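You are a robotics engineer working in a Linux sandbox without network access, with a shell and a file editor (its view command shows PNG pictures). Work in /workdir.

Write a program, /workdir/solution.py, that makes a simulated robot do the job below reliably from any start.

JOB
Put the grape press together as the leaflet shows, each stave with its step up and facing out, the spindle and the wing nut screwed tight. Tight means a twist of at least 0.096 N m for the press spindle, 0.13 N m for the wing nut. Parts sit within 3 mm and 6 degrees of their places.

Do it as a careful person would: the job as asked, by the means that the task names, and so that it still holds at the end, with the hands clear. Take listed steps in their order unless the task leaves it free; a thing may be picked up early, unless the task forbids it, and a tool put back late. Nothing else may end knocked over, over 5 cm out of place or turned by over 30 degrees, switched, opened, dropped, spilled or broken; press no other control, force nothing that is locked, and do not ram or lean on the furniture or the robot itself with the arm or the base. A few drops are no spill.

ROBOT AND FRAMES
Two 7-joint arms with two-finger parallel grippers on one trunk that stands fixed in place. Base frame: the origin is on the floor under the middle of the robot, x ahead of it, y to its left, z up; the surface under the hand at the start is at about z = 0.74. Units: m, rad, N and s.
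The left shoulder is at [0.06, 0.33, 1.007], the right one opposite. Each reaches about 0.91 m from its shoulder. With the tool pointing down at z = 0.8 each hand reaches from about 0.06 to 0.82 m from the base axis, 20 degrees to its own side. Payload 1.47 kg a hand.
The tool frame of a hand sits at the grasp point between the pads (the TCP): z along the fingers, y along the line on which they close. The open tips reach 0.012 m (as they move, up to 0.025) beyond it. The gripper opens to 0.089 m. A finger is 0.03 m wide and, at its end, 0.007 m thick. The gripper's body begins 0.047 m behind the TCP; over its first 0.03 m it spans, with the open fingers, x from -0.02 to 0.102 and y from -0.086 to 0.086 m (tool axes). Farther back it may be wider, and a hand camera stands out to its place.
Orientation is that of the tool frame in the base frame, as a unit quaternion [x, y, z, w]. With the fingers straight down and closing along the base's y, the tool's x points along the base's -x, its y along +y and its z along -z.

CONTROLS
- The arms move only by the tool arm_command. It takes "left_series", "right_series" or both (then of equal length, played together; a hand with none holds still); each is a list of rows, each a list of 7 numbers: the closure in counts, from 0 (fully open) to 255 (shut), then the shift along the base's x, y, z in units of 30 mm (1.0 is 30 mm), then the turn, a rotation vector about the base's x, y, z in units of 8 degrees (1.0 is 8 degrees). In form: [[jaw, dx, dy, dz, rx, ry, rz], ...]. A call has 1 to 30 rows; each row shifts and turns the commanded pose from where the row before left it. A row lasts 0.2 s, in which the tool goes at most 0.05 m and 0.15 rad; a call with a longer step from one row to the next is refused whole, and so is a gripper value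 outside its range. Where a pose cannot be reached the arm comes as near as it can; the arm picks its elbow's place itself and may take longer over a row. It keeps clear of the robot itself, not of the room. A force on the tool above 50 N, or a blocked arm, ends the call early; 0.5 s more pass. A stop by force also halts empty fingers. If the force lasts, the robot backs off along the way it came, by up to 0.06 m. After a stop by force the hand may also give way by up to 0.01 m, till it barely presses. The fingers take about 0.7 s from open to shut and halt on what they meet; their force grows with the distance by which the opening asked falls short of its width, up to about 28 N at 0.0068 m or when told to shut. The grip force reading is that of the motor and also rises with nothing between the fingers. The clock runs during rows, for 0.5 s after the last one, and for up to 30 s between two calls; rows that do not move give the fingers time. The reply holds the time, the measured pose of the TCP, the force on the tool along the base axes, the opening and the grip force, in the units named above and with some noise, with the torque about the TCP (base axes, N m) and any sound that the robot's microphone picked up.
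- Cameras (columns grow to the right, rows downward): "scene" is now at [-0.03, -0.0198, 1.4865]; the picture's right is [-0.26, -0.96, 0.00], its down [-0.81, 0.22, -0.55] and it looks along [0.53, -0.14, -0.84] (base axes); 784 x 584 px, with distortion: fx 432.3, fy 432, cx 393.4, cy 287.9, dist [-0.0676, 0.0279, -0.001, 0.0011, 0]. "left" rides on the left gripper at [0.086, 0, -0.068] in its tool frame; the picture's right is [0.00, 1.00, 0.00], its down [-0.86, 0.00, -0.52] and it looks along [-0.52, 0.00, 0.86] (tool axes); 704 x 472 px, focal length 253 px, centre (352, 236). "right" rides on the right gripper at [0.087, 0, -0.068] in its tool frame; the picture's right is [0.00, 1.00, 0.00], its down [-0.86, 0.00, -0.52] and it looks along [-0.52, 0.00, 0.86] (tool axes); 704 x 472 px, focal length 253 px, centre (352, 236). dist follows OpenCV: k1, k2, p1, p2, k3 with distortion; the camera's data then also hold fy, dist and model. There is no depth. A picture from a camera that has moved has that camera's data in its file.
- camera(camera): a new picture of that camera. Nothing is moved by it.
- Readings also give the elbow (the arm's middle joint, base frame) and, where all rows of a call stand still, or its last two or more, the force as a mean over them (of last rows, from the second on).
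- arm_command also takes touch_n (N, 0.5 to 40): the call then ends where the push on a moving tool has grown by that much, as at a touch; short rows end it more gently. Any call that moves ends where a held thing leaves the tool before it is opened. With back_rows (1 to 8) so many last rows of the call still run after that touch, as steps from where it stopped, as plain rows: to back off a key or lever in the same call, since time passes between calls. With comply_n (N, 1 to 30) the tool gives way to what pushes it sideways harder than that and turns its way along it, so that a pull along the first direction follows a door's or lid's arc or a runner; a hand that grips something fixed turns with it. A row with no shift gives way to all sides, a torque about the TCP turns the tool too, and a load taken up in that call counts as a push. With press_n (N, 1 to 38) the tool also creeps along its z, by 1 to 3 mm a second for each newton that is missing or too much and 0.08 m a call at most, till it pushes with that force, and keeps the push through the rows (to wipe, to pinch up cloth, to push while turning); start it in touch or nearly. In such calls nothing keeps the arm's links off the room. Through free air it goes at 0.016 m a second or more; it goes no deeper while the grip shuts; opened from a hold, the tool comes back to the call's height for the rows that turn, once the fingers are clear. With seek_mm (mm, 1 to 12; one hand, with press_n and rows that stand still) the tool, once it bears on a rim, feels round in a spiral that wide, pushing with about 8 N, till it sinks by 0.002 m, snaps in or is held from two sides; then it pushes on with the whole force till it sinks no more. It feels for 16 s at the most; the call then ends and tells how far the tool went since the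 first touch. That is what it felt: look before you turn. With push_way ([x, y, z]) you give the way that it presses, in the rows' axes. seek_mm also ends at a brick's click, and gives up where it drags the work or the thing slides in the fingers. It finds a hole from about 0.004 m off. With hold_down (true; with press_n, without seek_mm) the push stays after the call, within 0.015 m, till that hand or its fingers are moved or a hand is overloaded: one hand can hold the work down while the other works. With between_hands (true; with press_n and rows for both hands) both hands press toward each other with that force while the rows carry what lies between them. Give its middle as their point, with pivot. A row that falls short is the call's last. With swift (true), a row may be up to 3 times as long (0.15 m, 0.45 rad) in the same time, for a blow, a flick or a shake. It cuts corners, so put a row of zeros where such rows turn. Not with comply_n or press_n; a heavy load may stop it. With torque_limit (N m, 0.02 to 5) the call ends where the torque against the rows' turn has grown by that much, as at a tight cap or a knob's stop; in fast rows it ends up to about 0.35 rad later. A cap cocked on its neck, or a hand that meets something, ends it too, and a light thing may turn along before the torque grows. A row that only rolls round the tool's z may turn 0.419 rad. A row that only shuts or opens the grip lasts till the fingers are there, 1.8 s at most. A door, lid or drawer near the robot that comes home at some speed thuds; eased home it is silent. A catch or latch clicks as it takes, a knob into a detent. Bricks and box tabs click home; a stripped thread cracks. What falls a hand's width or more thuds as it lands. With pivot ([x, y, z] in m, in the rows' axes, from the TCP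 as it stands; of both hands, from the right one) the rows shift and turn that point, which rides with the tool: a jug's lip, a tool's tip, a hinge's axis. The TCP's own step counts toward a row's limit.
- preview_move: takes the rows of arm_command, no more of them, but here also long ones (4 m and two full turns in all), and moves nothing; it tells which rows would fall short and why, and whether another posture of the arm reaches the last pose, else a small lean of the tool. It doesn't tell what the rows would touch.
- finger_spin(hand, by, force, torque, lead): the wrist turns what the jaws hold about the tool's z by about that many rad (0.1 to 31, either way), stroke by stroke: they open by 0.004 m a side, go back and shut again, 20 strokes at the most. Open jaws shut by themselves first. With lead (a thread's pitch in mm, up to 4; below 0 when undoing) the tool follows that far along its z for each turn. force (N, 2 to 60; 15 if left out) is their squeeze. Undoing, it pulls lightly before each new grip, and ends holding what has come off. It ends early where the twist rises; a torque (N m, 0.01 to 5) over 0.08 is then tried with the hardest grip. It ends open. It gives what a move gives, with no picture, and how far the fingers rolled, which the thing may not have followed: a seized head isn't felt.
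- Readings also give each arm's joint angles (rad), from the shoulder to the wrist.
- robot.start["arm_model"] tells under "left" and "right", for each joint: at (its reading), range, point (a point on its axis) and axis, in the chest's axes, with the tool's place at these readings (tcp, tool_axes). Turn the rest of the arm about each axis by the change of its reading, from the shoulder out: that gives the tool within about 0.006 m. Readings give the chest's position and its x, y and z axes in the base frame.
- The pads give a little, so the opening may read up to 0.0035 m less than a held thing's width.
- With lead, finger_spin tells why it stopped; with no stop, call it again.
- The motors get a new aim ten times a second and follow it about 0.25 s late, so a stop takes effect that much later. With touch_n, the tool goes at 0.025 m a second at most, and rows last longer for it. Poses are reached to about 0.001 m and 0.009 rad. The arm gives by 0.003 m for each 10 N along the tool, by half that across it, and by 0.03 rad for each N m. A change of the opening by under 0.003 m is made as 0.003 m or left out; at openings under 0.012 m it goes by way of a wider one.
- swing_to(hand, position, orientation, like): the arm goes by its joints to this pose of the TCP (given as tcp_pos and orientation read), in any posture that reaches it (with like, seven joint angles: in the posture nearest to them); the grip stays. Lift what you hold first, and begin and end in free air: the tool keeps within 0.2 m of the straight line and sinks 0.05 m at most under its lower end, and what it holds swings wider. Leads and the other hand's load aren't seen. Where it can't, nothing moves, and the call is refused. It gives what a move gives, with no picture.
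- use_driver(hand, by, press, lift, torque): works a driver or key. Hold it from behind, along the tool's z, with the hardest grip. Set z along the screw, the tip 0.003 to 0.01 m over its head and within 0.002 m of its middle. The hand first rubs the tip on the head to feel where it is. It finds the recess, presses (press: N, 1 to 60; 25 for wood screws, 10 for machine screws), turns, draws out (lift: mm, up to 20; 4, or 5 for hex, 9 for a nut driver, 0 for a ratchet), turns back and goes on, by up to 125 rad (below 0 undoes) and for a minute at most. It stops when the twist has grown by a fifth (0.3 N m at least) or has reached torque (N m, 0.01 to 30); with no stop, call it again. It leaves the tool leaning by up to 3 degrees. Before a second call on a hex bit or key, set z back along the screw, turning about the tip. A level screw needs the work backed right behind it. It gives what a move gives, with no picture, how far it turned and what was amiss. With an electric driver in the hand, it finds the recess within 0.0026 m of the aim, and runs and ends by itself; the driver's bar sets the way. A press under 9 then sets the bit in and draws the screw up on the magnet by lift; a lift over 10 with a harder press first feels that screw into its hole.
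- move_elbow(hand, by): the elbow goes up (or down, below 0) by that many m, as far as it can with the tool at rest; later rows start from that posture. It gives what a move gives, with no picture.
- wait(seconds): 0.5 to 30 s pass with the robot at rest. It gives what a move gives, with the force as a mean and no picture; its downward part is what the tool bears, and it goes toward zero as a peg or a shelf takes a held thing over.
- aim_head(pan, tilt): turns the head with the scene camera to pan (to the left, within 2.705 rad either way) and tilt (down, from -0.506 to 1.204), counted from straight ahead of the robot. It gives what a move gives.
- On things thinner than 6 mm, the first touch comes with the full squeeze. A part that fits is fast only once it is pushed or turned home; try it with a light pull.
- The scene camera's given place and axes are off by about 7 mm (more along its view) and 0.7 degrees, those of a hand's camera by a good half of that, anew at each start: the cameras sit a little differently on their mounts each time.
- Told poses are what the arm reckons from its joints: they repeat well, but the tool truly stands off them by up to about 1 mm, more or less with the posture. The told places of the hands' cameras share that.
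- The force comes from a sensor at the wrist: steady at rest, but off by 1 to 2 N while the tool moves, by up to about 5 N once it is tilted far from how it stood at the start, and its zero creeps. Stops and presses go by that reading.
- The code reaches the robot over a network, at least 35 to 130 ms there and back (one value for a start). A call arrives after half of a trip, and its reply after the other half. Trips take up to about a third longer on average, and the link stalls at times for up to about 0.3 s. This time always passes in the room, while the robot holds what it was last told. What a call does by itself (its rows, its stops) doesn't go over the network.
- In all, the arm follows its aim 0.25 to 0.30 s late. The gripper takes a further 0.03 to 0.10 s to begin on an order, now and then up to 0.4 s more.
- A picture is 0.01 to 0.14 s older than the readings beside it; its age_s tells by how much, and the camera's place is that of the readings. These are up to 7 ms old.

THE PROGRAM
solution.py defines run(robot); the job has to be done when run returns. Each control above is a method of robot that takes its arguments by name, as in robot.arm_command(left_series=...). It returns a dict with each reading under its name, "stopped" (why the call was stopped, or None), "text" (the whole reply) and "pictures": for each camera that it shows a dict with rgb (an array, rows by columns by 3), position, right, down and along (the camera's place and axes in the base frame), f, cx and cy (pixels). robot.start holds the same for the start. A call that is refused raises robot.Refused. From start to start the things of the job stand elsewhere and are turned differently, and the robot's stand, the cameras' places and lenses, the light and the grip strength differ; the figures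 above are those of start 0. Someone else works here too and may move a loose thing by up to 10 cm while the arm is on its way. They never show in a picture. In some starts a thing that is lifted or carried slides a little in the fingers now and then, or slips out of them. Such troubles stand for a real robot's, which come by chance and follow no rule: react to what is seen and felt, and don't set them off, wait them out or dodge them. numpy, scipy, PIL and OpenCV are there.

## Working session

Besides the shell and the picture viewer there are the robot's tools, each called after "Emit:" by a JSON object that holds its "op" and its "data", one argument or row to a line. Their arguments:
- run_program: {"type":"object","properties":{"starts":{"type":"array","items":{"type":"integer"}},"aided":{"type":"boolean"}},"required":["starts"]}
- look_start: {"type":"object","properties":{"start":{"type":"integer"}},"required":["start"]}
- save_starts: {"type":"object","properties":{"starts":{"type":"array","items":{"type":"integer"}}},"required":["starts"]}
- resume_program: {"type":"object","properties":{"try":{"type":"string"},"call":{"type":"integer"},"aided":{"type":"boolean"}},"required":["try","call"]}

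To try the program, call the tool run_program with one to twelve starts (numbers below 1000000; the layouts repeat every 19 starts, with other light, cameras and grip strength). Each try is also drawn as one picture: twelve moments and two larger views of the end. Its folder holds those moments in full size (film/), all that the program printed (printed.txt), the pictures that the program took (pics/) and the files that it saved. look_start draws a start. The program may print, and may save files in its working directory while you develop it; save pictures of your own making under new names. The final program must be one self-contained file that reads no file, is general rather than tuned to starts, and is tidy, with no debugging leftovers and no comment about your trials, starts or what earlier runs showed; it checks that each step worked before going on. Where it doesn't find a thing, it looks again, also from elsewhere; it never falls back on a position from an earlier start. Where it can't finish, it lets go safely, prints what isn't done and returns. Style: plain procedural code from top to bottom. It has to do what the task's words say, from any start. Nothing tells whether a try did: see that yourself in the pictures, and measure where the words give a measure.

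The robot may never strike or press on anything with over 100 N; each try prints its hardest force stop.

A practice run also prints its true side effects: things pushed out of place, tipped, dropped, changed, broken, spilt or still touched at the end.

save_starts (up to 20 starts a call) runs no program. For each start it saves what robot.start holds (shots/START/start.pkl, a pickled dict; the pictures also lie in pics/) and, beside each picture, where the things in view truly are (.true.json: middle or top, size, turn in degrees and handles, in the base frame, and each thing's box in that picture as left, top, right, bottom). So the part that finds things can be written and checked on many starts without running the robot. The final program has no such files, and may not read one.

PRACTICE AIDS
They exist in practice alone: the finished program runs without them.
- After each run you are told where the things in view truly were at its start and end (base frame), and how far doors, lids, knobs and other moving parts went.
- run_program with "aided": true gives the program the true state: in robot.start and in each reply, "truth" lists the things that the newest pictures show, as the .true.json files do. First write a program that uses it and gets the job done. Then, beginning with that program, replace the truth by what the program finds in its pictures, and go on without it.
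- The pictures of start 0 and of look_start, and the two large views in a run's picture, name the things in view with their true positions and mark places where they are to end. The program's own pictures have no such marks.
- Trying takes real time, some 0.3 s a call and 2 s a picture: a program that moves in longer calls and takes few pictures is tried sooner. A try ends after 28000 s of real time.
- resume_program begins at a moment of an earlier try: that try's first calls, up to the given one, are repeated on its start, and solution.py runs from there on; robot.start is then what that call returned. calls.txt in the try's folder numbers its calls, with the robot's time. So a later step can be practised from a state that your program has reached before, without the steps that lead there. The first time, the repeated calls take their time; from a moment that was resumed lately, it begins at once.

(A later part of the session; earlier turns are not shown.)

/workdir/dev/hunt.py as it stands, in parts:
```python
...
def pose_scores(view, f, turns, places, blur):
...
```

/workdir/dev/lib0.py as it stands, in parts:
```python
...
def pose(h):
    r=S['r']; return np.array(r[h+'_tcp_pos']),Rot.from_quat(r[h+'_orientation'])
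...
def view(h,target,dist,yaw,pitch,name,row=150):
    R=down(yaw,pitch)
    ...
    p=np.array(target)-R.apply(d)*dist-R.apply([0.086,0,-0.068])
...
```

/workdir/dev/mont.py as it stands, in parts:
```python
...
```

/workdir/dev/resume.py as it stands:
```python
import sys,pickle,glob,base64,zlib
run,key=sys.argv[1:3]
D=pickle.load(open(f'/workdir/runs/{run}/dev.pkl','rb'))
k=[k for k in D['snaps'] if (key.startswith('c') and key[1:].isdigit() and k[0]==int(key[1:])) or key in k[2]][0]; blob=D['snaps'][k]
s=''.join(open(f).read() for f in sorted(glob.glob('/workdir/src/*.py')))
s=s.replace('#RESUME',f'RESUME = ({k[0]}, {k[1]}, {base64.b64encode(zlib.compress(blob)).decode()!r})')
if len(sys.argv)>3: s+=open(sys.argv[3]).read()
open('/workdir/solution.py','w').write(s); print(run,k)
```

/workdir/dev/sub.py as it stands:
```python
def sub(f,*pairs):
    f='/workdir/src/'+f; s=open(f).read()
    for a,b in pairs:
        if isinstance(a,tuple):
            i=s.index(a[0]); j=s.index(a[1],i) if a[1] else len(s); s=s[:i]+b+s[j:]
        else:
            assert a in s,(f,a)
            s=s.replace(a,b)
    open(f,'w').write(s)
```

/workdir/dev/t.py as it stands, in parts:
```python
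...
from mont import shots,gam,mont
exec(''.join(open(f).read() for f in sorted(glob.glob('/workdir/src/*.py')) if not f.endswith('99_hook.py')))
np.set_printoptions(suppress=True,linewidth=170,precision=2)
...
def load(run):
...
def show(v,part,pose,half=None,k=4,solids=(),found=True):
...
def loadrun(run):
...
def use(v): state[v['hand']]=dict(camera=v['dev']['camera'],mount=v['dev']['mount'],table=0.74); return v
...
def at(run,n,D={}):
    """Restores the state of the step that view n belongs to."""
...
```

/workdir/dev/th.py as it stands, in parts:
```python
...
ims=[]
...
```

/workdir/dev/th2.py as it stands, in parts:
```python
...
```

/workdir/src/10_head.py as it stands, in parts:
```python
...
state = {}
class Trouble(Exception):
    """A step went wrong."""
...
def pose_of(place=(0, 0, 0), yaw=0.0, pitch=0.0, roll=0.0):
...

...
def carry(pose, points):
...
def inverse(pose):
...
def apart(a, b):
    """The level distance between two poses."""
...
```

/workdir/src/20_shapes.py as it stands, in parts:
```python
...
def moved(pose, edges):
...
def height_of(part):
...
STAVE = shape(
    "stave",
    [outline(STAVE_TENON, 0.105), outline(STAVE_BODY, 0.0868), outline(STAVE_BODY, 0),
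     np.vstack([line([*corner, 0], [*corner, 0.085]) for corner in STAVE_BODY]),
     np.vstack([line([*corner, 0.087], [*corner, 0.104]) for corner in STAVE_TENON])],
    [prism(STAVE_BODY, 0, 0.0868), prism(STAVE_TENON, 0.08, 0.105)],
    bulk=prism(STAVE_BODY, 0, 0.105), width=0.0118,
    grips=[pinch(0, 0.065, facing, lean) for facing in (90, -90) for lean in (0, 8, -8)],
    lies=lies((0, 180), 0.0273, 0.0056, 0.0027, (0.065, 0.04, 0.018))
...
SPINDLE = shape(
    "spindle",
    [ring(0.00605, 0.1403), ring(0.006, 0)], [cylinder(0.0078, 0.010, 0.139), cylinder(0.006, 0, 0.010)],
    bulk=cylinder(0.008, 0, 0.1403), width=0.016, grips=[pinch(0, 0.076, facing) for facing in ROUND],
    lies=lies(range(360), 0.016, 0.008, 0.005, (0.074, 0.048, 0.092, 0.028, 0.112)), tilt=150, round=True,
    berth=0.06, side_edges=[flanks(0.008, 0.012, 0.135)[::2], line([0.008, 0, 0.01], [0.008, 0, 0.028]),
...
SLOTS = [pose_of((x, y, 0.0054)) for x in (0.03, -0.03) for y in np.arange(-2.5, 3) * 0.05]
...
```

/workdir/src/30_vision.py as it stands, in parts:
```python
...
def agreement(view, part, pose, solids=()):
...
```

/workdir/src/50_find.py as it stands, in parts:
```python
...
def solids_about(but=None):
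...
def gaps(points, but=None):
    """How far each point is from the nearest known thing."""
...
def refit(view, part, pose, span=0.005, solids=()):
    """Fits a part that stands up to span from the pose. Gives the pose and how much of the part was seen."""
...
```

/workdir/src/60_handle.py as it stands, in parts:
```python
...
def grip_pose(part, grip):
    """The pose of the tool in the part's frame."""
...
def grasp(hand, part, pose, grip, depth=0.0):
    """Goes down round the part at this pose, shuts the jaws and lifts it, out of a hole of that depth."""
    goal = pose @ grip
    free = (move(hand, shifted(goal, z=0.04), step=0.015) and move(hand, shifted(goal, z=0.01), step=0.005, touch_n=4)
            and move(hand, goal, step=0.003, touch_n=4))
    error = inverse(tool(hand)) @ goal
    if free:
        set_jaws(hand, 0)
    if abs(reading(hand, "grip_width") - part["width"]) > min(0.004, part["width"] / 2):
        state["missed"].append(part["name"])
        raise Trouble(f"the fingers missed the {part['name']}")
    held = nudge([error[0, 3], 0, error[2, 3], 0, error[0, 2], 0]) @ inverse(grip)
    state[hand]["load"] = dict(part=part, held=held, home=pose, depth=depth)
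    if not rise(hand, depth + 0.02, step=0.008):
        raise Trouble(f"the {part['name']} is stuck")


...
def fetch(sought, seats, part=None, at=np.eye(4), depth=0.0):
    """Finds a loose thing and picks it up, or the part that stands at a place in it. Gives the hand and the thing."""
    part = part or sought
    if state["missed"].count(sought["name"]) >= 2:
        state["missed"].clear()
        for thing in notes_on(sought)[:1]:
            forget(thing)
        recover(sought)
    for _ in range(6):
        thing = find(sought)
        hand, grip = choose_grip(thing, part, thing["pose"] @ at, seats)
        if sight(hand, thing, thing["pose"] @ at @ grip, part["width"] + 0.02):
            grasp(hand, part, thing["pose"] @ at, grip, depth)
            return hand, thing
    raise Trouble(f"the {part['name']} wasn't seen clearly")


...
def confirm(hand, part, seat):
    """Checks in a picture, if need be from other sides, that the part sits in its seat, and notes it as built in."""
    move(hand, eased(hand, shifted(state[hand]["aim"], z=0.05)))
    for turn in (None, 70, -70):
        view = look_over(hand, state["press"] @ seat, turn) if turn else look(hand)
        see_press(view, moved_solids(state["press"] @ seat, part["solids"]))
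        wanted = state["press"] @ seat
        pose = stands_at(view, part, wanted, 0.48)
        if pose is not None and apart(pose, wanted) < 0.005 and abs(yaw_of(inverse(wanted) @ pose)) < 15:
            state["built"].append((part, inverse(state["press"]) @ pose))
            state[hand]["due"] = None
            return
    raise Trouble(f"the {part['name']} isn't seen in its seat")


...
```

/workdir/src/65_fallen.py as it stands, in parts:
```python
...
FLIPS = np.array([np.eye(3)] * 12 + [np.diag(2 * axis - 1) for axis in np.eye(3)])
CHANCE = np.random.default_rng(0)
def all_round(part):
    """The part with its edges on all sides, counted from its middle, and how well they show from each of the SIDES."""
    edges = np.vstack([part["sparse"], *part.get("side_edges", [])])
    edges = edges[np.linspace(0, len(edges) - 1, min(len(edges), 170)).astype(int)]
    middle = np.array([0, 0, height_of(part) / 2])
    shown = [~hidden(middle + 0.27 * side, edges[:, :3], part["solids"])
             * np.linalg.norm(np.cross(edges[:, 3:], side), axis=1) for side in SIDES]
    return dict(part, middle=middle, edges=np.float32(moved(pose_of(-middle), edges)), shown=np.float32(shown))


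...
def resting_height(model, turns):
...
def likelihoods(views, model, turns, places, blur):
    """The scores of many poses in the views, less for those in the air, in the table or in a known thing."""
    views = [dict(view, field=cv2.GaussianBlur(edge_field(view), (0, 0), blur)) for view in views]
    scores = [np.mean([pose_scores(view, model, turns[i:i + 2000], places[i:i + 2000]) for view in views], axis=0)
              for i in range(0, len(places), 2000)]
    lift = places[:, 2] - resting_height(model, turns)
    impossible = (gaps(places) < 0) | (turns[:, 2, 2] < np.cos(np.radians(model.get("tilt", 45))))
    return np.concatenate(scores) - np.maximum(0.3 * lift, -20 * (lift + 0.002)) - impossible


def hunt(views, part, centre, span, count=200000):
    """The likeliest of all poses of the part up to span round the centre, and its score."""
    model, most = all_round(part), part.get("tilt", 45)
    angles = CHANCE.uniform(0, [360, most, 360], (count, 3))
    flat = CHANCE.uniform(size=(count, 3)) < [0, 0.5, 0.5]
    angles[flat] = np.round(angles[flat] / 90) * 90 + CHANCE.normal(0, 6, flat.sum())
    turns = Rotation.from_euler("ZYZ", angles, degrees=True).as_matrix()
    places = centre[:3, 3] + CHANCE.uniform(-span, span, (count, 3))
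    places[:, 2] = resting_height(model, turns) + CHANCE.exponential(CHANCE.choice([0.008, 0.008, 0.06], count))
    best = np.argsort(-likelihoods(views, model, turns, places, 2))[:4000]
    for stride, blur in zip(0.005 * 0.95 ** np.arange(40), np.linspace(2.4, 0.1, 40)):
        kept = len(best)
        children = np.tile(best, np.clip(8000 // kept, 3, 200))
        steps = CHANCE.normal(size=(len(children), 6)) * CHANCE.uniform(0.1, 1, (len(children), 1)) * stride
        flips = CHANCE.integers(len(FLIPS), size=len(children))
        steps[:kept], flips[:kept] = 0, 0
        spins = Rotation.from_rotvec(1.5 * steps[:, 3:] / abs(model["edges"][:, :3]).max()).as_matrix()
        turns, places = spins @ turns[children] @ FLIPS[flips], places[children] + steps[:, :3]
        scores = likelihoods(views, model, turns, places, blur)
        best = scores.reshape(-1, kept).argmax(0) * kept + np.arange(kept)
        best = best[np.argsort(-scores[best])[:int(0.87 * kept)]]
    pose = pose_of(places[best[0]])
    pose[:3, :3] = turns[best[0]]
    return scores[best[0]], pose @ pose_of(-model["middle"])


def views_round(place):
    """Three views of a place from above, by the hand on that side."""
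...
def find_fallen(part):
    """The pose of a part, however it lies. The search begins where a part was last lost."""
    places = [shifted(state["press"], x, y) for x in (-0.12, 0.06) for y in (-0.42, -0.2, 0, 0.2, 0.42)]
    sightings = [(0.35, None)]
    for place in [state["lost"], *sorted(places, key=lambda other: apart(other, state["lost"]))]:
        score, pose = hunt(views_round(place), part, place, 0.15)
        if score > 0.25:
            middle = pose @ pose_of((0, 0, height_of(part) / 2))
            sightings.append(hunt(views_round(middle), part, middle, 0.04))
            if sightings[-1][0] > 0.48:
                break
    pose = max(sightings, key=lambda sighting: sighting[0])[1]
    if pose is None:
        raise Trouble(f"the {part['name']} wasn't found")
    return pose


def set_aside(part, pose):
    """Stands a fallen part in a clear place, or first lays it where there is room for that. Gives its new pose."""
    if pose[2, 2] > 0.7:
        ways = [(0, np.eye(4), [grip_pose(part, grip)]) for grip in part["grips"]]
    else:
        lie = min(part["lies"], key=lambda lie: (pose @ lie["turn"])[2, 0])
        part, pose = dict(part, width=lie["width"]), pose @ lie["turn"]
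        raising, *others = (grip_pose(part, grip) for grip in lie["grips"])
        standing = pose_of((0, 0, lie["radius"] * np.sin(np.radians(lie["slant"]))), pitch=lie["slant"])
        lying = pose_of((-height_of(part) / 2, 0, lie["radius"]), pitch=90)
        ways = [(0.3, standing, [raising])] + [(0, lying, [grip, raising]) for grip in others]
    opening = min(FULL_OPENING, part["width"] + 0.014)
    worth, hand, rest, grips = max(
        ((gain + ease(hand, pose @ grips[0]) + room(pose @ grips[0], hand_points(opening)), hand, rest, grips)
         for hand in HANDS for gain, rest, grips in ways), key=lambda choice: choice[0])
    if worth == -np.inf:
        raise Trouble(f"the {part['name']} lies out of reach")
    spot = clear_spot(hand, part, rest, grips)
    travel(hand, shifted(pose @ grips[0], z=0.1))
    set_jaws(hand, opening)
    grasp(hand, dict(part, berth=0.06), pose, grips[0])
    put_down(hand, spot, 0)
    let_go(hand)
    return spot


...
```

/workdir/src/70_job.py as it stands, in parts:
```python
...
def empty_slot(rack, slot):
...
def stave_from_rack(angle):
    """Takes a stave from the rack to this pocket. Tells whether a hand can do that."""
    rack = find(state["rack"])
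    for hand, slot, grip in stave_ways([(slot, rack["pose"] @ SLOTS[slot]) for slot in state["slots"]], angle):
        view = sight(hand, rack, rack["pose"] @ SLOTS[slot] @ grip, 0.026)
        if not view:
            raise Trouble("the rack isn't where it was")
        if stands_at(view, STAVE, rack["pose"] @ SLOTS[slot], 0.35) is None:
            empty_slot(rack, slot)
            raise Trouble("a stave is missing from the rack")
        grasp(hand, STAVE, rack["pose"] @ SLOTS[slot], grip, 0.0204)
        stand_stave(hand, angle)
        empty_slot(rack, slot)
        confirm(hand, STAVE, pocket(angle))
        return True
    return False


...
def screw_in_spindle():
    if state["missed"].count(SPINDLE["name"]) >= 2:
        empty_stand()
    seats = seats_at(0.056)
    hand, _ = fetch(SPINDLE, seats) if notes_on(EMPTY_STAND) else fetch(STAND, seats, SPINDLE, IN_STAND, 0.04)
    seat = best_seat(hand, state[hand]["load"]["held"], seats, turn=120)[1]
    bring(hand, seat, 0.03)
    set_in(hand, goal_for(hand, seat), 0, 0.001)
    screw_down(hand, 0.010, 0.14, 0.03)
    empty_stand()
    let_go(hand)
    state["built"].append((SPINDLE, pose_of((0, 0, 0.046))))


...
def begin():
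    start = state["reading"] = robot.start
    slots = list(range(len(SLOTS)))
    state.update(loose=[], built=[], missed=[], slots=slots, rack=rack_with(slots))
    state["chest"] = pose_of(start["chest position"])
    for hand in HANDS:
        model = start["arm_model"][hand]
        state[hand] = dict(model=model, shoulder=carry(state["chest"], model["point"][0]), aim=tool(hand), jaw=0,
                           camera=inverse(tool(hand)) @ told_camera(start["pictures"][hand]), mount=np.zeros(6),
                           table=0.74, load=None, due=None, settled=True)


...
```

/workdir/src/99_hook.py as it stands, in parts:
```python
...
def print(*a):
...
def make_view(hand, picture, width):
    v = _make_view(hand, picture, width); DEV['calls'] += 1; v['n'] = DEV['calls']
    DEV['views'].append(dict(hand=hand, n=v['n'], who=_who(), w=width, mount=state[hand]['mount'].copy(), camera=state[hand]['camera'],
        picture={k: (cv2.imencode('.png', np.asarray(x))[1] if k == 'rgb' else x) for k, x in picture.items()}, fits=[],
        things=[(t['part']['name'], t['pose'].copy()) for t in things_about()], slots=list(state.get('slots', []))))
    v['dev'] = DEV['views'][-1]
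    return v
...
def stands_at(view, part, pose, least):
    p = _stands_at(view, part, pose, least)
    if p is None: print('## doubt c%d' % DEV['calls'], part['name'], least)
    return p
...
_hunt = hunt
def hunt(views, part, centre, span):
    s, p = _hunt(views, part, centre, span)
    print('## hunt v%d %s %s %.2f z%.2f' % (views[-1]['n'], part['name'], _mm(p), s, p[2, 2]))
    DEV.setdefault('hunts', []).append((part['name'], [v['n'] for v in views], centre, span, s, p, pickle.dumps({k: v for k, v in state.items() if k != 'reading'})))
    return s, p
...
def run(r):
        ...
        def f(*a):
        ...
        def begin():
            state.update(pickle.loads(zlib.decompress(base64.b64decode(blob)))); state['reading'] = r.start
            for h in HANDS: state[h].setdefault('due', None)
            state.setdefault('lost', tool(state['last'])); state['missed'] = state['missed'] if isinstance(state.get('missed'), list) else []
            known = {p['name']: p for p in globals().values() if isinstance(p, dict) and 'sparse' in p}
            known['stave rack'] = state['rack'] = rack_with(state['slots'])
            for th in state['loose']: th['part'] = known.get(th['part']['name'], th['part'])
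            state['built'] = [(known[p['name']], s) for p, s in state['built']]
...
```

Emit:
{"op": "resume_program", "data": {
  "try": "035_start171",
  "call": 268
}}

```text
start 171: the program ran to its end; ended at 1441 s after 442 calls; force stops 0; side effects: none; picture: runs/042_start171/film.png
truly, at the start (base frame, m): press base middle [0.499, -0.19, 0.774], turned -90.0 degrees; drain disc middle [0.357, -0.57, 0.748], turned 14.0 degrees; pocket hoop middle [0.545, -0.44, 0.751], turned -90.0 degrees; oak stave middle [0.539, 0.227, 0.798], turned -92.0 degrees; oak stave middle [0.538, 0.177, 0.798], turned -92.0 degrees; oak stave middle [0.536, 0.127, 0.798], turned -92.0 degrees; oak stave middle [0.534, 0.077, 0.798], turned -92.0 degrees; oak stave middle [0.532, 0.027, 0.798], turned -92.0 degrees; oak stave middle [0.53, -0.023, 0.798], turned -92.0 degrees; oak stave middle [0.599, 0.225, 0.798], turned -92.0 degrees; oak stave middle [0.598, 0.175, 0.798], turned -92.0 degrees; oak stave middle [0.596, 0.125, 0.798], turned -92.0 degrees; oak stave middle [0.594, 0.075, 0.798], turned -92.0 degrees; oak stave middle [0.592, 0.025, 0.798], turned -92.0 degrees; oak stave middle [0.59, -0.025, 0.798], turned -92.0 degrees; top hoop middle [0.373, 0.066, 0.75], turned -82.0 degrees
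truly, at the end (base frame, m): press base middle [0.499, -0.19, 0.774], turned -90.0 degrees; pocket hoop middle [0.512, -0.19, 0.791], turned -90.0 degrees; oak stave middle [0.512, -0.116, 0.832], turned 180.0 degrees; oak stave middle [0.475, -0.126, 0.832], turned 30.0 degrees; oak stave middle [0.549, -0.126, 0.832], turned 150.0 degrees; oak stave middle [0.585, -0.19, 0.832], turned 90.0 degrees; oak stave middle [0.548, -0.254, 0.832], turned 30.0 degrees; oak stave middle [0.511, -0.263, 0.832], turned 0.0 degrees; oak stave middle [0.449, -0.152, 0.832], turned -120.0 degrees; oak stave middle [0.439, -0.19, 0.833], turned -90.0 degrees; oak stave middle [0.447, -0.226, 0.832], turned -60.0 degrees; oak stave middle [0.474, -0.254, 0.832], turned -30.0 degrees; oak stave middle [0.576, -0.153, 0.832], turned 120.0 degrees; oak stave middle [0.575, -0.226, 0.832], turned 60.0 degrees; top hoop middle [0.51, -0.188, 0.877], turned -128.0 degrees; pressing plate middle [0.511, -0.189, 0.824], turned -10.0 degrees
## doubt c272 stave 0.35
TROUBLE c272 a stave is missing from the rack
## hunt v420 stave [503.6 -70.3 752.3|177.9 t86.2] 0.37 z0.07
## hunt v429 stave [550.4 -10.7 771.3|55.2 t64.8] 0.59 z0.43
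## spot right [382.2 -479.4 739.7|60.0 t0.0] tool [369.1 -502.1 817.1|60.0 t60.0] wt 90
END calls 710 cpu 47
```

```bash
cd /workdir && grep -nE "FIT v4[3-6]|STEP 1[45]" runs/042_start171/log.txt | cut -c1-170; python3 dev/th.py 042_start171:429; python3 dev/th2.py 042_start171:429
```

```text
173:STEP 14 the front staves 120 call 411 cpu 7
212:   FIT v452 sight/refit stave [383.8 -474.7 739.7|61.4 t0.0] q0.48 moved [-0.4 0.2 -0.0|1.4 t0.0]
213:   FIT v452 candidates/refit stave [263.5 -434.0 739.7|-0.7 t0.0] q0.33 moved [0.2 -2.7 -0.0|-0.7 t0.0]
214:   FIT v452 candidates/refit stave [302.8 -483.0 739.7|-0.0 t0.0] q0.02 moved [-4.5 -0.6 -0.0|-0.0 t0.0]
215:   FIT v452 candidates/refit stave [276.2 -475.4 739.7|0.0 t0.0] q0.03 moved [0.0 0.0 0.0|0.0 t0.0]
224:   FIT v461 stand_stave/see_press press [510.2 -190.1 739.5|-0.5 t0.0] q0.74 moved [0.4 -0.3 -0.2|-0.2 t0.0]
238:STEP 15 the top hoop  call 471 cpu 31
042_start171 429 stave 0.59 [550. -11. 771.] z0.43 -> ['0.52 [551.  -8. 778.] z0.35', '0.59 [550. -11. 771.] z0.43']
```

View /workdir/pics/m.png

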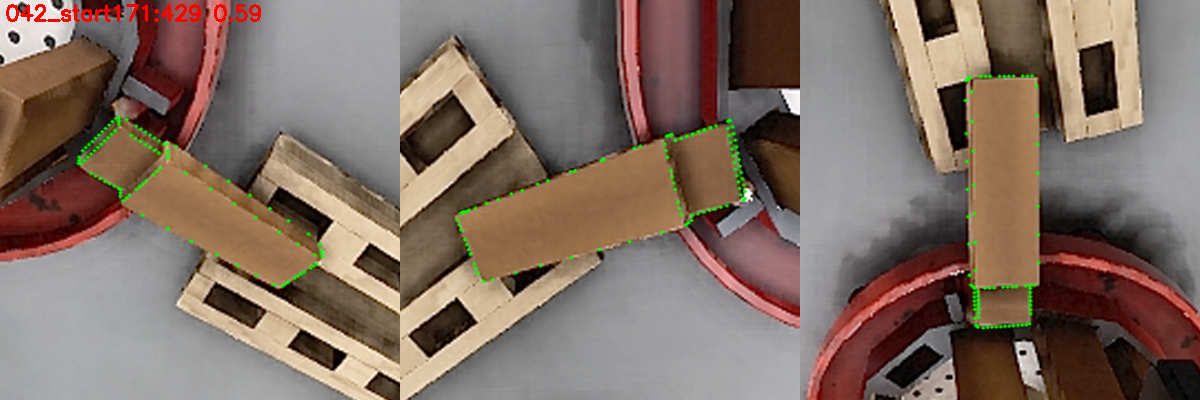

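```bash
cd /workdir && python3 - <<'EOF'
exec(open('/workdir/dev/sub.py').read())
sub('65_fallen.py',
 ('''    if pose[2, 2] > 0.7:
        ways =''', '''    if pose[2, 2] > 0.7:
        turn, ways ='''),
 ('turn, ways = [(0, np.eye(4), [grip_pose(part, grip)]) for grip in part["grips"]]', 'ways = [(0, np.eye(4), [grip_pose(part, grip)]) for grip in part["grips"]]'),
 (('        part, pose = dict(part, width=lie["width"])', '        ways = [(0.3, standing'), '''        part, back = dict(part, width=lie["width"]), inverse(lie["turn"])
        raising, *others = (lie["turn"] @ grip_pose(part, grip) for grip in lie["grips"])
        standing = pose_of((0, 0, lie["radius"] * np.sin(np.radians(lie["slant"]))), pitch=lie["slant"]) @ back
        lying = pose_of((-height_of(part) / 2, 0, lie["radius"]), pitch=90) @ back
'''))
EOF
cat > dev/t51.py <<'EOF'
import os; os.environ['OMP_NUM_THREADS']='1'; os.environ['OPENBLAS_NUM_THREADS']='1'
exec(open('/workdir/dev/t.py').read())
for r in sys.argv[1:]:
    V=loadrun(r); out=[]
    for n,v in V.items():
        fs=[f for f in v['dev']['fits'] if f[0]=='stave' and 'candidates' not in f[3]]
        if not fs: continue
        at(r,n); use(v); p=fs[-1][1]
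        sol=v['solids']+(solids_about() if 'sight' not in fs[-1][3] else [])
        a=agreement(v,STAVE,p,sol); q,_=refit(v,STAVE,p@pose_of(yaw=180),0.002,solids_about()); b=agreement(v,STAVE,q,sol)
        out.append(('P' if p[2,3]>0.76 else 'R',n,round(float(a),2),round(float(a-b),2)))
    print(r,'press',sorted([o[1:] for o in out if o[0]=='P'],key=lambda o:o[2])[:3],'rack',sorted([o[1:] for o in out if o[0]=='R'],key=lambda o:o[2])[:2],flush=True)
EOF
python3 dev/t51.py 042_start171 035_start164 035_start165 035_start167 035_start168 035_start169 & python3 dev/t51.py 035_start170 035_start172 035_start173 035_start174 035_start175; wait
```

```text
042_start171 press [(471, 0.51, -0.23), (299, 0.7, 0.34), (346, 0.72, 0.36)] rack [(272, 0.32, -0.06), (304, 0.77, 0.07)]Traceback (most recent call last):
  File "/workdir/dev/t51.py", line 4, in <module>
    V=loadrun(r); out=[]
  File "<string>", line 86, in loadrun
FileNotFoundError: [Errno 2] No such file or directory: '/workdir/runs/035_start170/dev.pkl'
Traceback (most recent call last):
  File "/workdir/dev/t51.py", line 4, in <module>
    V=loadrun(r); out=[]
  File "<string>", line 86, in loadrun
FileNotFoundError: [Errno 2] No such file or directory: '/workdir/runs/035_start164/dev.pkl'
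```

```bash
cd /workdir && ls -la runs/*/dev.pkl | awk '{print int($5/1e6), $9}' | tr '\n' ' '; R=$(ls runs/03[015]*/dev.pkl | cut -d/ -f2); python3 dev/t51.py $(echo $R | cut -d' ' -f1-6) 2>&1 | tail
```

```text
12 runs/015_start19/dev.pkl 10 runs/015_start21/dev.pkl 23 runs/016_start0/dev.pkl 20 runs/016_start19/dev.pkl 17 runs/016_start21/dev.pkl 18 runs/017_start0/dev.pkl 17 runs/017_start19/dev.pkl 20 runs/017_start21/dev.pkl 0 runs/018_start0/dev.pkl 10 runs/019_start9/dev.pkl 18 runs/020_start21/dev.pkl 33 runs/021_start80/dev.pkl 17 runs/021_start87/dev.pkl 20 runs/023_start76/dev.pkl 18 runs/024_start89/dev.pkl 30 runs/025_start102/dev.pkl 3 runs/026_start102/dev.pkl 1 runs/028_start121/dev.pkl 26 runs/029_start121/dev.pkl 21 runs/029_start122/dev.pkl 24 runs/029_start123/dev.pkl 3 runs/032_start157/dev.pkl 13 runs/033_start157/dev.pkl 28 runs/034_start0/dev.pkl 23 runs/034_start12/dev.pkl 26 runs/034_start2/dev.pkl 20 runs/034_start3/dev.pkl 25 runs/034_start7/dev.pkl 29 runs/034_start9/dev.pkl 39 runs/035_start171/dev.pkl 25 runs/039_start1/dev.pkl 27 runs/039_start10/dev.pkl 27 runs/039_start11/dev.pkl 25 runs/039_start13/dev.pkl 30 runs/039_start4/dev.pkl 24 runs/039_start5/dev.pkl 25 runs/039_start6/dev.pkl 28 runs/039_start8/dev.pkl 37 runs/040_start13/dev.pkl 20 runs/041_start166/dev.pkl 29 runs/042_start171/dev.pkl 035_start171 press [(265, 0.12, -0.06), (262, 0.11, 0.0), (268, 0.27, 0.03)] rack [(272, 0.29, -0.05), (112, 0.78, 0.17)]
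```

```bash
cd /workdir && sed -i "s/print(r,'press'/print(r,'min',min([o[2] for o in out if o[0]=='P'] or [9]),sorted([o[2] for o in out if o[0]=='R'])[:3],'press'/" dev/t51.py && ls runs/*/dev.pkl | wc -l; (python3 dev/t51.py 042_start171 035_start171 021_start80 025_start102 039_start1 039_start10 039_start11 2>&1 | tail -8) & python3 dev/t51.py 039_start13 039_start4 039_start5 039_start6 039_start8 040_start13 2>&1 | tail; wait; grep -h "stands_at/refit stave" runs/03[015]*/log.txt | sed 's/.*t0.0\] q/q/' | cut -c1-5 | sort | uniq -c | head -20; grep -h "doubt.*stave" runs/03[015]*/log.txt
```

```text
41
039_start13 min 9 [] press [] rack []
039_start4 min 9 [] press [] rack []
039_start5 min 9 [] press [] rack []
039_start6 min 9 [] press [] rack []
039_start8 min 9 [] press [] rack []
040_start13 min 9 [0.71] press [] rack [(277, 0.71, 0.31)]
042_start171 min 0.51 [0.32, 0.51, 0.71] press [(471, 0.51, -0.23), (299, 0.7, 0.34), (346, 0.72, 0.36)] rack [(272, 0.32, -0.06), (304, 0.77, 0.07)]
035_start171 min 0.11 [0.29, 0.69, 0.74] press [(265, 0.12, -0.06), (262, 0.11, 0.0), (268, 0.27, 0.03)] rack [(272, 0.29, -0.05), (112, 0.78, 0.17)]
021_start80 min 0.5 [0.72, 0.75, 0.76] press [(259, 0.51, 0.15), (129, 0.5, 0.18), (238, 0.59, 0.24)] rack [(174, 0.72, 0.08), (113, 0.81, 0.13)]
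025_start102 min 0.6 [0.57, 0.69, 0.69] press [(231, 0.7, 0.27), (137, 0.6, 0.3), (161, 0.72, 0.35)] rack [(118, 0.57, -0.07), (142, 0.78, 0.15)]
039_start1 min 9 [] press [] rack []
039_start10 min 9 [] press [] rack []
039_start11 min 9 [] press [] rack []
      1 q0.41
      1 q0.54
      2 q0.56
      4 q0.57
      3 q0.58
      2 q0.59
      2 q0.60
      5 q0.61
      5 q0.62
      7 q0.63
      5 q0.64
      7 q0.65
      9 q0.66
      7 q0.67
     13 q0.68
     19 q0.69
     11 q0.70
     16 q0.71
     30 q0.72
     26 q0.73
## doubt c137 stave 0.48
## doubt c264 stave 0.48
## doubt c262 stave 0.48
## doubt c265 stave 0.48
## doubt c268 stave 0.48
## doubt c272 stave 0.35
```

```bash
cd /workdir && python3 - <<'EOF'
exec(open('/workdir/dev/sub.py').read())
sub('60_handle.py',
 ('''        state["missed"].append(part["name"])
        raise Trouble(f"the fingers missed the {part['name']}")
''', '''        state["misses"] += 1
        raise Trouble(f"the fingers missed the {part['name']}")
    state["misses"] = 0
'''),
 ('''    if state["missed"].count(sought["name"]) >= 2:
        state["missed"].clear()
''', '''    if state["misses"] >= 2:
        state["misses"] = 0
'''),
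 ('''        if pose is not None and apart(pose, wanted) < 0.005 and''', '''        if part is STAVE and stands_at(view, part, wanted @ pose_of(yaw=180), 0.58) is not None:
            raise Trouble("the stave's step faces inward")
        if pose is not None and apart(pose, wanted) < 0.005 and'''))
sub('70_job.py',
 ('state["missed"].count(SPINDLE["name"]) >= 2', 'state["misses"] >= 2'),
 ('missed=[]', 'misses=0'),
 ('''        if stands_at(view, STAVE, rack["pose"] @ SLOTS[slot], 0.35) is None:
            empty_slot(rack, slot)
            raise Trouble("a stave is missing from the rack")''',
  '''        if state["misses"] >= 2 or stands_at(view, STAVE, rack["pose"] @ SLOTS[slot], 0.42) is None:
            state["misses"] = 0
            empty_slot(rack, slot)
            raise Trouble("a stave isn't to be had from its slot")'''))
sub('99_hook.py',
 ("state['missed'] = state['missed'] if isinstance(state.get('missed'), list) else []", "state.setdefault('misses', 0)"),
 ("    if p is None: print('## doubt", "    if least == 0.58: print('  BACK %.2f' % agreement(view, part, refit(view, part, pose, 0.002, solids_about())[0], view['solids'] + solids_about()))\n    elif p is None: print('## doubt"),
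 ("cv2.imencode('.png', np.asarray(x))[1]", "cv2.imencode('.jpg', np.asarray(x), [cv2.IMWRITE_JPEG_QUALITY, 97, cv2.IMWRITE_JPEG_SAMPLING_FACTOR, cv2.IMWRITE_JPEG_SAMPLING_FACTOR_444])[1]"))
EOF
grep -n "missed" src/*.py; python3 dev/resume.py 042_start171 c411; python3 -c "
import cv2; print(cv2.IMWRITE_JPEG_SAMPLING_FACTOR_444)"; grep -n "" runs/042_start171/calls.txt | sed -n '1,3p;140,146p;409,413p' | cut -c1-120
```

```text
src/60_handle.py:82:        raise Trouble(f"the fingers missed the {part['name']}")
042_start171 (411, 14, '14 the front staves 120')
1118481
1:1 3.6 s swing_to
2:2 8.2 s swing_to
3:3 9.4 s wait
140:140 257.1 s arm_command
141:141 259.1 s arm_command
142:142 262.9 s swing_to
143:143 265.2 s arm_command
144:144 265.3 s camera
145:145 270.0 s arm_command
146:146 271.6 s arm_command
409:409 792.6 s arm_command
410:410 794.0 s arm_command
411:411 794.1 s camera
412:412 796.2 s swing_to
413:413 798.1 s arm_command
```

Emit:
{"op": "resume_program", "data": {
  "try": "042_start171",
  "call": 411
}}

```text
start 171: the program ran to its end; ended at 1017 s after 93 calls; force stops 0; side effects: none; picture: runs/043_start171/film.png
truly, at the start (base frame, m): press base middle [0.499, -0.19, 0.774], turned -90.0 degrees; drain disc middle [0.357, -0.57, 0.748], turned 14.0 degrees; pocket hoop middle [0.545, -0.44, 0.751], turned -90.0 degrees; oak stave middle [0.539, 0.227, 0.798], turned -92.0 degrees; oak stave middle [0.538, 0.177, 0.798], turned -92.0 degrees; oak stave middle [0.536, 0.127, 0.798], turned -92.0 degrees; oak stave middle [0.534, 0.077, 0.798], turned -92.0 degrees; oak stave middle [0.532, 0.027, 0.798], turned -92.0 degrees; oak stave middle [0.53, -0.023, 0.798], turned -92.0 degrees; oak stave middle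 [0.599, 0.225, 0.798], turned -92.0 degrees; oak stave middle [0.598, 0.175, 0.798], turned -92.0 degrees; oak stave middle [0.596, 0.125, 0.798], turned -92.0 degrees; oak stave middle [0.594, 0.075, 0.798], turned -92.0 degrees; oak stave middle [0.592, 0.025, 0.798], turned -92.0 degrees; oak stave middle [0.59, -0.025, 0.798], turned -92.0 degrees; top hoop middle [0.373, 0.066, 0.75], turned -82.0 degrees
truly, at the end (base frame, m): press base middle [0.499, -0.19, 0.774], turned -90.0 degrees; drain disc middle [0.511, -0.19, 0.788], turned 135.0 degrees; pocket hoop middle [0.512, -0.19, 0.791], turned -90.0 degrees; oak stave middle [0.512, -0.116, 0.832], turned 180.0 degrees; oak stave middle [0.382, -0.478, 0.792], turned -28.0 degrees; oak stave middle [0.549, -0.126, 0.832], turned 150.0 degrees; oak stave middle [0.586, -0.19, 0.832], turned 90.0 degrees; oak stave middle [0.549, -0.254, 0.832], turned 30.0 degrees; oak stave middle [0.512, -0.264, 0.832], turned 0.0 degrees; oak stave middle [0.449, -0.153, 0.832], turned -120.0 degrees; oak stave middle [0.438, -0.189, 0.832], turned -90.0 degrees; oak stave middle [0.448, -0.226, 0.832], turned -60.0 degrees; oak stave middle [0.475, -0.254, 0.832], turned -30.0 degrees; oak stave middle [0.576, -0.153, 0.832], turned 120.0 degrees; oak stave middle [0.576, -0.227, 0.832], turned 60.0 degrees; top hoop middle [0.373, 0.066, 0.75], turned -82.0 degrees
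## hunt v420 stave [530.8 -21.9 831.8|-7.0 t36.8] 0.37 z-0.80
## hunt v429 stave [564.8 12.4 739.5|175.9 t2.0] 0.35 z1.00
## hunt v438 stave [551.8 -9.5 771.0|72.5 t65.7] 0.62 z0.41
## hunt v447 stave [551.5 -9.9 771.1|71.6 t65.0] 0.59 z0.42
## spot right [427.7 -493.1 745.3|58.9 t90.0] tool [393.1 -513.1 767.4|30.0 t0.0] wt 59
## hunt v475 stave [427.4 -492.2 748.0|-99.4 t88.5] 0.70 z-0.03
## hunt v484 stave [427.4 -492.0 746.6|-62.4 t89.9] 0.71 z-0.00
## spot right [382.2 -479.4 739.7|-120.0 t0.0] tool [369.1 -502.1 817.1|60.0 t60.0] wt 90
TROUBLE c501 no stave can be brought to its pocket
TROUBLE c501 no stave can be brought to its pocket
TROUBLE c501 no stave can be brought to its pocket
TROUBLE c501 no stave can be brought to its pocket
TROUBLE c501 no stave can be brought to its pocket
TROUBLE c501 no stave can be brought to its pocket
TROUBLE c501 no stave can be brought to its pocket
TROUBLE c501 no stave can be brought to its pocket
Not done, because no stave can be brought to its pocket: the front staves, the top hoop, the spindle, the pressing plate, the first block, the second block, the wing nut.
END calls 504 cpu 57
```

```bash
cd /workdir && python3 - <<'EOF'
exec(open('/workdir/dev/sub.py').read())
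sub('20_shapes.py', ('for facing in (90, -90) for lean in (0, 8, -8)]', 'for lean in (0, 8, -8) for facing in (90, -90)]'))
sub('65_fallen.py',
 ('''    if pose[2, 2] > 0.7:
        ways = [(0, np.eye(4), [grip_pose(part, grip)]) for grip in part["grips"]]
''', '''    usual = [grip_pose(part, grip) for grip in part["grips"]]
    if pose[2, 2] > 0.7:
        ways = [(0, np.eye(4), [grip, *usual[:2]]) for grip in usual]
'''),
 ('(0.3, standing, [raising])', '(0.3, standing, [raising, *usual[:2]])'))
EOF
sed -n '/^def set_aside/,$p' src/65_fallen.py; python3 dev/resume.py 042_start171 c411
```

```text
def set_aside(part, pose):
    """Stands a fallen part in a clear place, or first lays it where there is room for that. Gives its new pose."""
    usual = [grip_pose(part, grip) for grip in part["grips"]]
    if pose[2, 2] > 0.7:
        ways = [(0, np.eye(4), [grip, *usual[:2]]) for grip in usual]
    else:
        lie = min(part["lies"], key=lambda lie: (pose @ lie["turn"])[2, 0])
        part, back = dict(part, width=lie["width"]), inverse(lie["turn"])
        raising, *others = (lie["turn"] @ grip_pose(part, grip) for grip in lie["grips"])
        standing = pose_of((0, 0, lie["radius"] * np.sin(np.radians(lie["slant"]))), pitch=lie["slant"]) @ back
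        lying = pose_of((-height_of(part) / 2, 0, lie["radius"]), pitch=90) @ back
        ways = [(0.3, standing, [raising, *usual[:2]])] + [(0, lying, [grip, raising]) for grip in others]
    opening = min(FULL_OPENING, part["width"] + 0.014)
    worth, hand, rest, grips = max(
        ((gain + ease(hand, pose @ grips[0]) + room(pose @ grips[0], hand_points(opening)), hand, rest, grips)
         for hand in HANDS for gain, rest, grips in ways), key=lambda choice: choice[0])
    if worth == -np.inf:
        raise Trouble(f"the {part['name']} lies out of reach")
    spot = clear_spot(hand, part, rest, grips)
    travel(hand, shifted(pose @ grips[0], z=0.1))
    set_jaws(hand, opening)
    grasp(hand, dict(part, berth=0.06), pose, grips[0])
    put_down(hand, spot, 0)
    let_go(hand)
    return spot


def on_its_foot(pose):
    return pose[2, 2] > 0.98 and pose[2, 3] < 0.7435


def recover(part):
    """Finds a part that has fallen, handles it till it stands on the table, and notes it there."""
    for _ in range(4):
        pose = find_fallen(part)
        if not on_its_foot(pose):
            pose = state["lost"] = set_aside(part, pose)
        if on_its_foot(pose):
            state["loose"].append(dict(part=part, pose=pose))
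            return
042_start171 (411, 14, '14 the front staves 120')
```

Emit:
{"op": "resume_program", "data": {
  "try": "042_start171",
  "call": 411
}}

```text
start 171: the program ran to its end; ended at 1592 s after 368 calls; force stops 0; side effects: none; picture: runs/044_start171/film.png
truly, at the start (base frame, m): press base middle [0.499, -0.19, 0.774], turned -90.0 degrees; drain disc middle [0.357, -0.57, 0.748], turned 14.0 degrees; pocket hoop middle [0.545, -0.44, 0.751], turned -90.0 degrees; oak stave middle [0.539, 0.227, 0.798], turned -92.0 degrees; oak stave middle [0.538, 0.177, 0.798], turned -92.0 degrees; oak stave middle [0.536, 0.127, 0.798], turned -92.0 degrees; oak stave middle [0.534, 0.077, 0.798], turned -92.0 degrees; oak stave middle [0.532, 0.027, 0.798], turned -92.0 degrees; oak stave middle [0.53, -0.023, 0.798], turned -92.0 degrees; oak stave middle [0.599, 0.225, 0.798], turned -92.0 degrees; oak stave middle [0.598, 0.175, 0.798], turned -92.0 degrees; oak stave middle [0.596, 0.125, 0.798], turned -92.0 degrees; oak stave middle [0.594, 0.075, 0.798], turned -92.0 degrees; oak stave middle [0.592, 0.025, 0.798], turned -92.0 degrees; oak stave middle [0.59, -0.025, 0.798], turned -92.0 degrees; top hoop middle [0.373, 0.066, 0.75], turned -82.0 degrees
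truly, at the end (base frame, m): press base middle [0.499, -0.19, 0.774], turned -90.0 degrees; pocket hoop middle [0.512, -0.19, 0.791], turned -90.0 degrees; oak stave middle [0.512, -0.116, 0.832], turned 180.0 degrees; oak stave middle [0.475, -0.126, 0.832], turned -150.0 degrees; oak stave middle [0.549, -0.126, 0.832], turned 150.0 degrees; oak stave middle [0.586, -0.19, 0.832], turned 90.0 degrees; oak stave middle [0.549, -0.254, 0.832], turned 30.0 degrees; oak stave middle [0.512, -0.264, 0.832], turned 0.0 degrees; oak stave middle [0.448, -0.153, 0.832], turned -120.0 degrees; oak stave middle [0.438, -0.189, 0.832], turned -90.0 degrees; oak stave middle [0.448, -0.226, 0.832], turned -60.0 degrees; oak stave middle [0.475, -0.254, 0.832], turned -30.0 degrees; oak stave middle [0.576, -0.153, 0.832], turned 120.0 degrees; oak stave middle [0.576, -0.227, 0.832], turned 60.0 degrees; top hoop middle [0.511, -0.19, 0.877], turned -128.0 degrees; pressing plate middle [0.512, -0.189, 0.824], turned -14.0 degrees
## hunt v420 stave [504.7 -68.7 752.3|178.3 t86.1] 0.35 z0.07
## hunt v429 stave [510.8 -12.4 774.3|178.4 t80.2] 0.36 z-0.17
## hunt v438 stave [551.9 -9.1 772.4|-108.2 t69.0] 0.59 z0.36
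## hunt v447 stave [551.7 -10.0 770.9|72.7 t65.0] 0.60 z0.42
## spot right [427.7 -493.1 745.3|58.9 t90.0] tool [393.1 -513.1 767.4|30.0 t0.0] wt 59
## hunt v475 stave [427.8 -493.2 747.9|-143.8 t88.6] 0.70 z-0.02
## hunt v484 stave [427.7 -492.8 746.1|-50.4 t89.6] 0.71 z0.01
## spot right [382.2 -519.4 739.7|-150.0 t0.0] tool [359.5 -532.5 817.1|30.0 t60.0] wt 76
TROUBLE c535 the top hoop slipped out of the fingers [317.8 7.8 889.1|-43.3 t0.1]
END calls 779 cpu 78
```

```bash
cd /workdir && cp -r src old/src_044 && cat > dev/t52.py <<'EOF'
import os; os.environ['OMP_NUM_THREADS']='1'; os.environ['OPENBLAS_NUM_THREADS']='1'
exec(open('/workdir/dev/t.py').read()); cv2.setNumThreads(1)
P={p['name']:p for p in list(globals().values()) if isinstance(p,dict) and 'sparse' in p}
r='044_start171'; V=loadrun(r); D=pickle.load(open(f'runs/{r}/dev.pkl','rb')); H={h[1][-1]:h for h in D['hunts']}
true=H[447][5]; m=all_round(STAVE)
for n in (420,438,447):
    nm,ns,centre,span,s,p,blob=H[n]; state.update(pickle.loads(blob)); views=[V[k] for k in ns]; mid=true@pose_of(m['middle'])
    print(n,centre[:3,3],mid[:3,3],'gap',gaps(mid[None,:3,3]),[likelihoods(views,m,mid[None,:3,:3],mid[None,:3,3],b) for b in (0.1,1,2,3)],[pose_scores(v,m,mid[None,:3,:3],mid[None,:3,3]) for v in views], hunt(views,STAVE,mid,0.02,20000)[0])
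ims=[show(V[k],STAVE,true,half=120,k=2) for k in H[420][1]]
cv2.imwrite('pics/m.png',np.hstack(ims)[...,::-1])
EOF
python3 dev/t52.py
```

```text
420 [ 0.52 -0.09  0.94] [ 0.54 -0.06  0.79] gap [0.02] [array([0.54]), array([0.44]), array([0.3]), array([0.22])] [array([0.43], dtype=float32), array([0.46], dtype=float32), array([0.75], dtype=float32)] 0.5571444214814493
438 [0.57 0.01 0.74] [ 0.54 -0.06  0.79] gap [0.02] [array([0.61]), array([0.5]), array([0.35]), array([0.25])] [array([0.53], dtype=float32), array([0.6], dtype=float32), array([0.72], dtype=float32)] 0.6335080578333329
447 [ 0.54 -0.06  0.79] [ 0.54 -0.06  0.79] gap [0.02] [array([0.6]), array([0.48]), array([0.33]), array([0.24])] [array([0.54], dtype=float32), array([0.54], dtype=float32), array([0.75], dtype=float32)] 0.6010304709399096
```

View /workdir/pics/m.png

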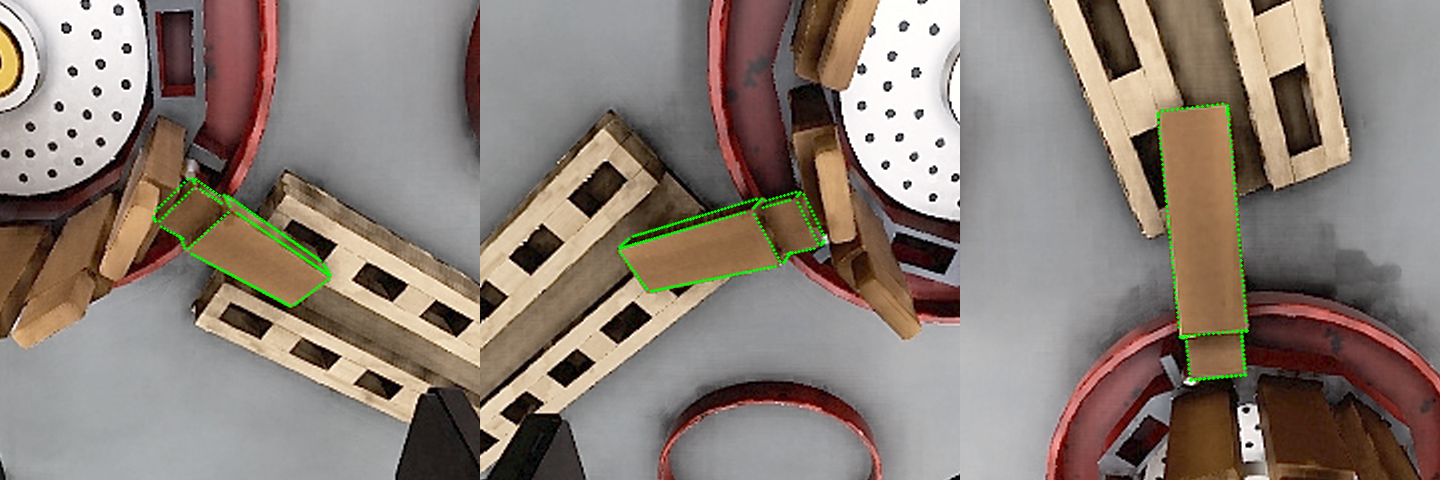

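```bash
cd /workdir && cat > dev/t53.py <<'EOF'
import os; os.environ['OMP_NUM_THREADS']='1'; os.environ['OPENBLAS_NUM_THREADS']='1'
exec(open('/workdir/dev/t.py').read()); cv2.setNumThreads(1)
P={p['name']:p for p in list(globals().values()) if isinstance(p,dict) and 'sparse' in p}
def hunt2(views, part, centre, span, count=200000, keep=4000, cell=0, s0=0.005, b0=2.4, rate=0.87, pop=8000, rounds=40, hs=(0.008,0.008,0.06), bi=2):
    model, most = all_round(part), part.get("tilt", 45)
    angles = CHANCE.uniform(0, [360, most, 360], (count, 3))
    flat = CHANCE.uniform(size=(count, 3)) < [0, 0.5, 0.5]
    angles[flat] = np.round(angles[flat] / 90) * 90 + CHANCE.normal(0, 6, flat.sum())
    turns = Rotation.from_euler("ZYZ", angles, degrees=True).as_matrix()
    places = centre[:3, 3] + CHANCE.uniform(-span, span, (count, 3))
    places[:, 2] = resting_height(model, turns) + CHANCE.exponential(CHANCE.choice(hs, count))
    best = np.argsort(-likelihoods(views, model, turns, places, bi))[:keep]
    for stride, blur in zip(np.geomspace(s0, 0.0007, rounds), np.linspace(b0, 0.1, rounds)):
        kept = len(best)
        children = np.tile(best, np.clip(pop // kept, 3, 200))
        steps = CHANCE.normal(size=(len(children), 6)) * CHANCE.uniform(0.1, 1, (len(children), 1)) * stride
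        flips = CHANCE.integers(len(FLIPS), size=len(children))
        steps[:kept], flips[:kept] = 0, 0
        spins = Rotation.from_rotvec(1.5 * steps[:, 3:] / abs(model["edges"][:, :3]).max()).as_matrix()
        turns, places = spins @ turns[children] @ FLIPS[flips], places[children] + steps[:, :3]
        scores = likelihoods(views, model, turns, places, blur)
        best = scores.reshape(-1, kept).argmax(0) * kept + np.arange(kept)
        best = best[np.argsort(-scores[best])]
        if cell: best = best[np.sort(np.unique(np.c_[places[best] / cell, abs(turns[best,:,2])*3].round(), axis=0, return_index=True)[1])]
        best = best[:max(8,int(keep*rate**(40/rounds)**1)) if 0 else max(8,int(rate * kept))]
    pose = pose_of(places[best[0]]); pose[:3, :3] = turns[best[0]]
    return scores[best[0]], pose @ pose_of(-model["middle"])
cases=[]
r='044_start171'; V=loadrun(r); D=pickle.load(open(f'runs/{r}/dev.pkl','rb')); H={h[1][-1]:h for h in D['hunts']}
for n in (420,438): cases.append((STAVE,[V[k] for k in H[n][1]],H[n][2],H[n][6],H[447][5]))
r='039_start6'; V=loadrun(r); D=pickle.load(open(f'runs/{r}/dev.pkl','rb'))
for nm,hand,place,ns,blob in D['drops']:
    if nm in('wing nut','stave'):
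        state.update(pickle.loads(blob)); vs=[V[k] for k in ns]; cases.append((P[nm],vs,place,blob,hunt(vs,P[nm],place,0.15)[1]))
for kw in eval(sys.argv[1]):
    out=[]; t=time.time()
    for part,vs,c,blob,true in cases:
        state.update(pickle.loads(blob)); mid=lambda p:carry(p,[0,0,height_of(part)/2])
        out.append(sum(np.linalg.norm(mid(hunt2(vs,part,c,0.15,**kw)[1])-mid(true))<0.012 for _ in range(6 if len(out)<2 else 2)))
    print(kw,out,'%.1fs'%((time.time()-t)/16),flush=True)
EOF
timeout 560 python3 dev/t53.py "[{},dict(cell=0.012),dict(s0=0.008,b0=3.5,bi=3),dict(keep=12000,pop=36000,rate=0.85)]" & timeout 560 python3 dev/t53.py "[dict(hs=(0.005,0.03,0.06)),dict(b0=1.5,bi=1.5),dict(rate=0.93,pop=12000,rounds=70)]"; wait
```

```text
{} [np.int64(1), np.int64(5), np.int64(2), np.int64(2)] 7.5s
{'hs': (0.005, 0.03, 0.06)} [np.int64(2), np.int64(3), np.int64(2), np.int64(2)] 7.8s
{'cell': 0.012} [np.int64(1), np.int64(2), np.int64(2), np.int64(2)] 7.6s
{'b0': 1.5, 'bi': 1.5} [np.int64(1), np.int64(2), np.int64(2), np.int64(2)] 7.4s
{'s0': 0.008, 'b0': 3.5, 'bi': 3} [np.int64(1), np.int64(1), np.int64(2), np.int64(2)] 7.4s
{'rate': 0.93, 'pop': 12000, 'rounds': 70} [np.int64(2), np.int64(3), np.int64(2), np.int64(2)] 12.5s
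```

```bash
cd /workdir && pkill -f t53.py; python3 - <<'EOF'
exec(open('/workdir/dev/sub.py').read())
sub('65_fallen.py',
 ('def hunt(views, part, centre, span, count=200000):', 'def hunt(views, part, centre, span):'),
 ('model, most = all_round(part), part.get("tilt", 45)\n    angles = CHANCE.uniform(0, [360, most, 360], (count, 3))', 'model, count = all_round(part), 200000\n    angles = CHANCE.uniform(0, [360, model["tilt"], 360], (count, 3))'),
 ('model.get("tilt", 45)', 'model["tilt"]'),
 ('    return dict(part, middle=middle, edges=np.float32(moved(pose_of(-middle), edges)), shown=np.float32(shown))',
  '    return dict(part, middle=middle, edges=np.float32(moved(pose_of(-middle), edges)), shown=np.float32(shown),\n                tilt=part.get("tilt", 45))'),
 ('[0.008, 0.008, 0.06]', '[0.005, 0.015, 0.05]'),
 ('''        score, pose = hunt(views_round(place), part, place, 0.15)
''', '''        views = views_round(place)
        score, pose = max((hunt(views, part, place, 0.15) for _ in range(3)), key=lambda sighting: sighting[0])
'''))
sub('99_hook.py', ("    print('## hunt v%d", "    print(('## ' if span < 0.1 else '') + 'hunt v%d"))
EOF
python3 dev/resume.py 031_start157 c452
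```

```text
Traceback (most recent call last):
  File "/workdir/dev/resume.py", line 3, in <module>
    D=pickle.load(open(f'/workdir/runs/{run}/dev.pkl','rb'))
                  ~~~~^^^^^^^^^^^^^^^^^^^^^^^^^^^^^^^^^^^^^
FileNotFoundError: [Errno 2] No such file or directory: '/workdir/runs/031_start157/dev.pkl'
```

```bash
cd /workdir && for r in 032_start157 033_start157 029_start123 023_start76; do python3 -c "
import pickle; D=pickle.load(open('runs/$r/dev.pkl','rb')); print('$r',[k[:2] for k in D['snaps']])"; done; ls runs | grep -E "^03[678]"; grep -l "^RESUME = (" runs/03[678]*/solution.py | xargs grep -o "^RESUME = ([0-9]*, [0-9]*"; python3 dev/resume.py 033_start157 c452
```

```text
032_start157 []
033_start157 [(452, 16), (462, 16), (580, 17), (602, 18), (625, 19), (647, 20)]
029_start123 [(0, 0), (70, 1), (91, 2), (114, 3), (179, 4), (203, 5), (227, 6), (250, 7)]
023_start76 []
036_start165
037_start165
038_start165
033_start157 (452, 16, '16 the spindle ')
```

Emit:
{"op": "resume_program", "data": {
  "try": "031_start157",
  "call": 452
}}

```text
refused: try: one of 039_start11, 039_start1, 039_start8, 039_start4, 040_start13, 040_start8, 040_start5, 040_start6, 041_start166, 042_start171, 043_start171, 044_start171
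```

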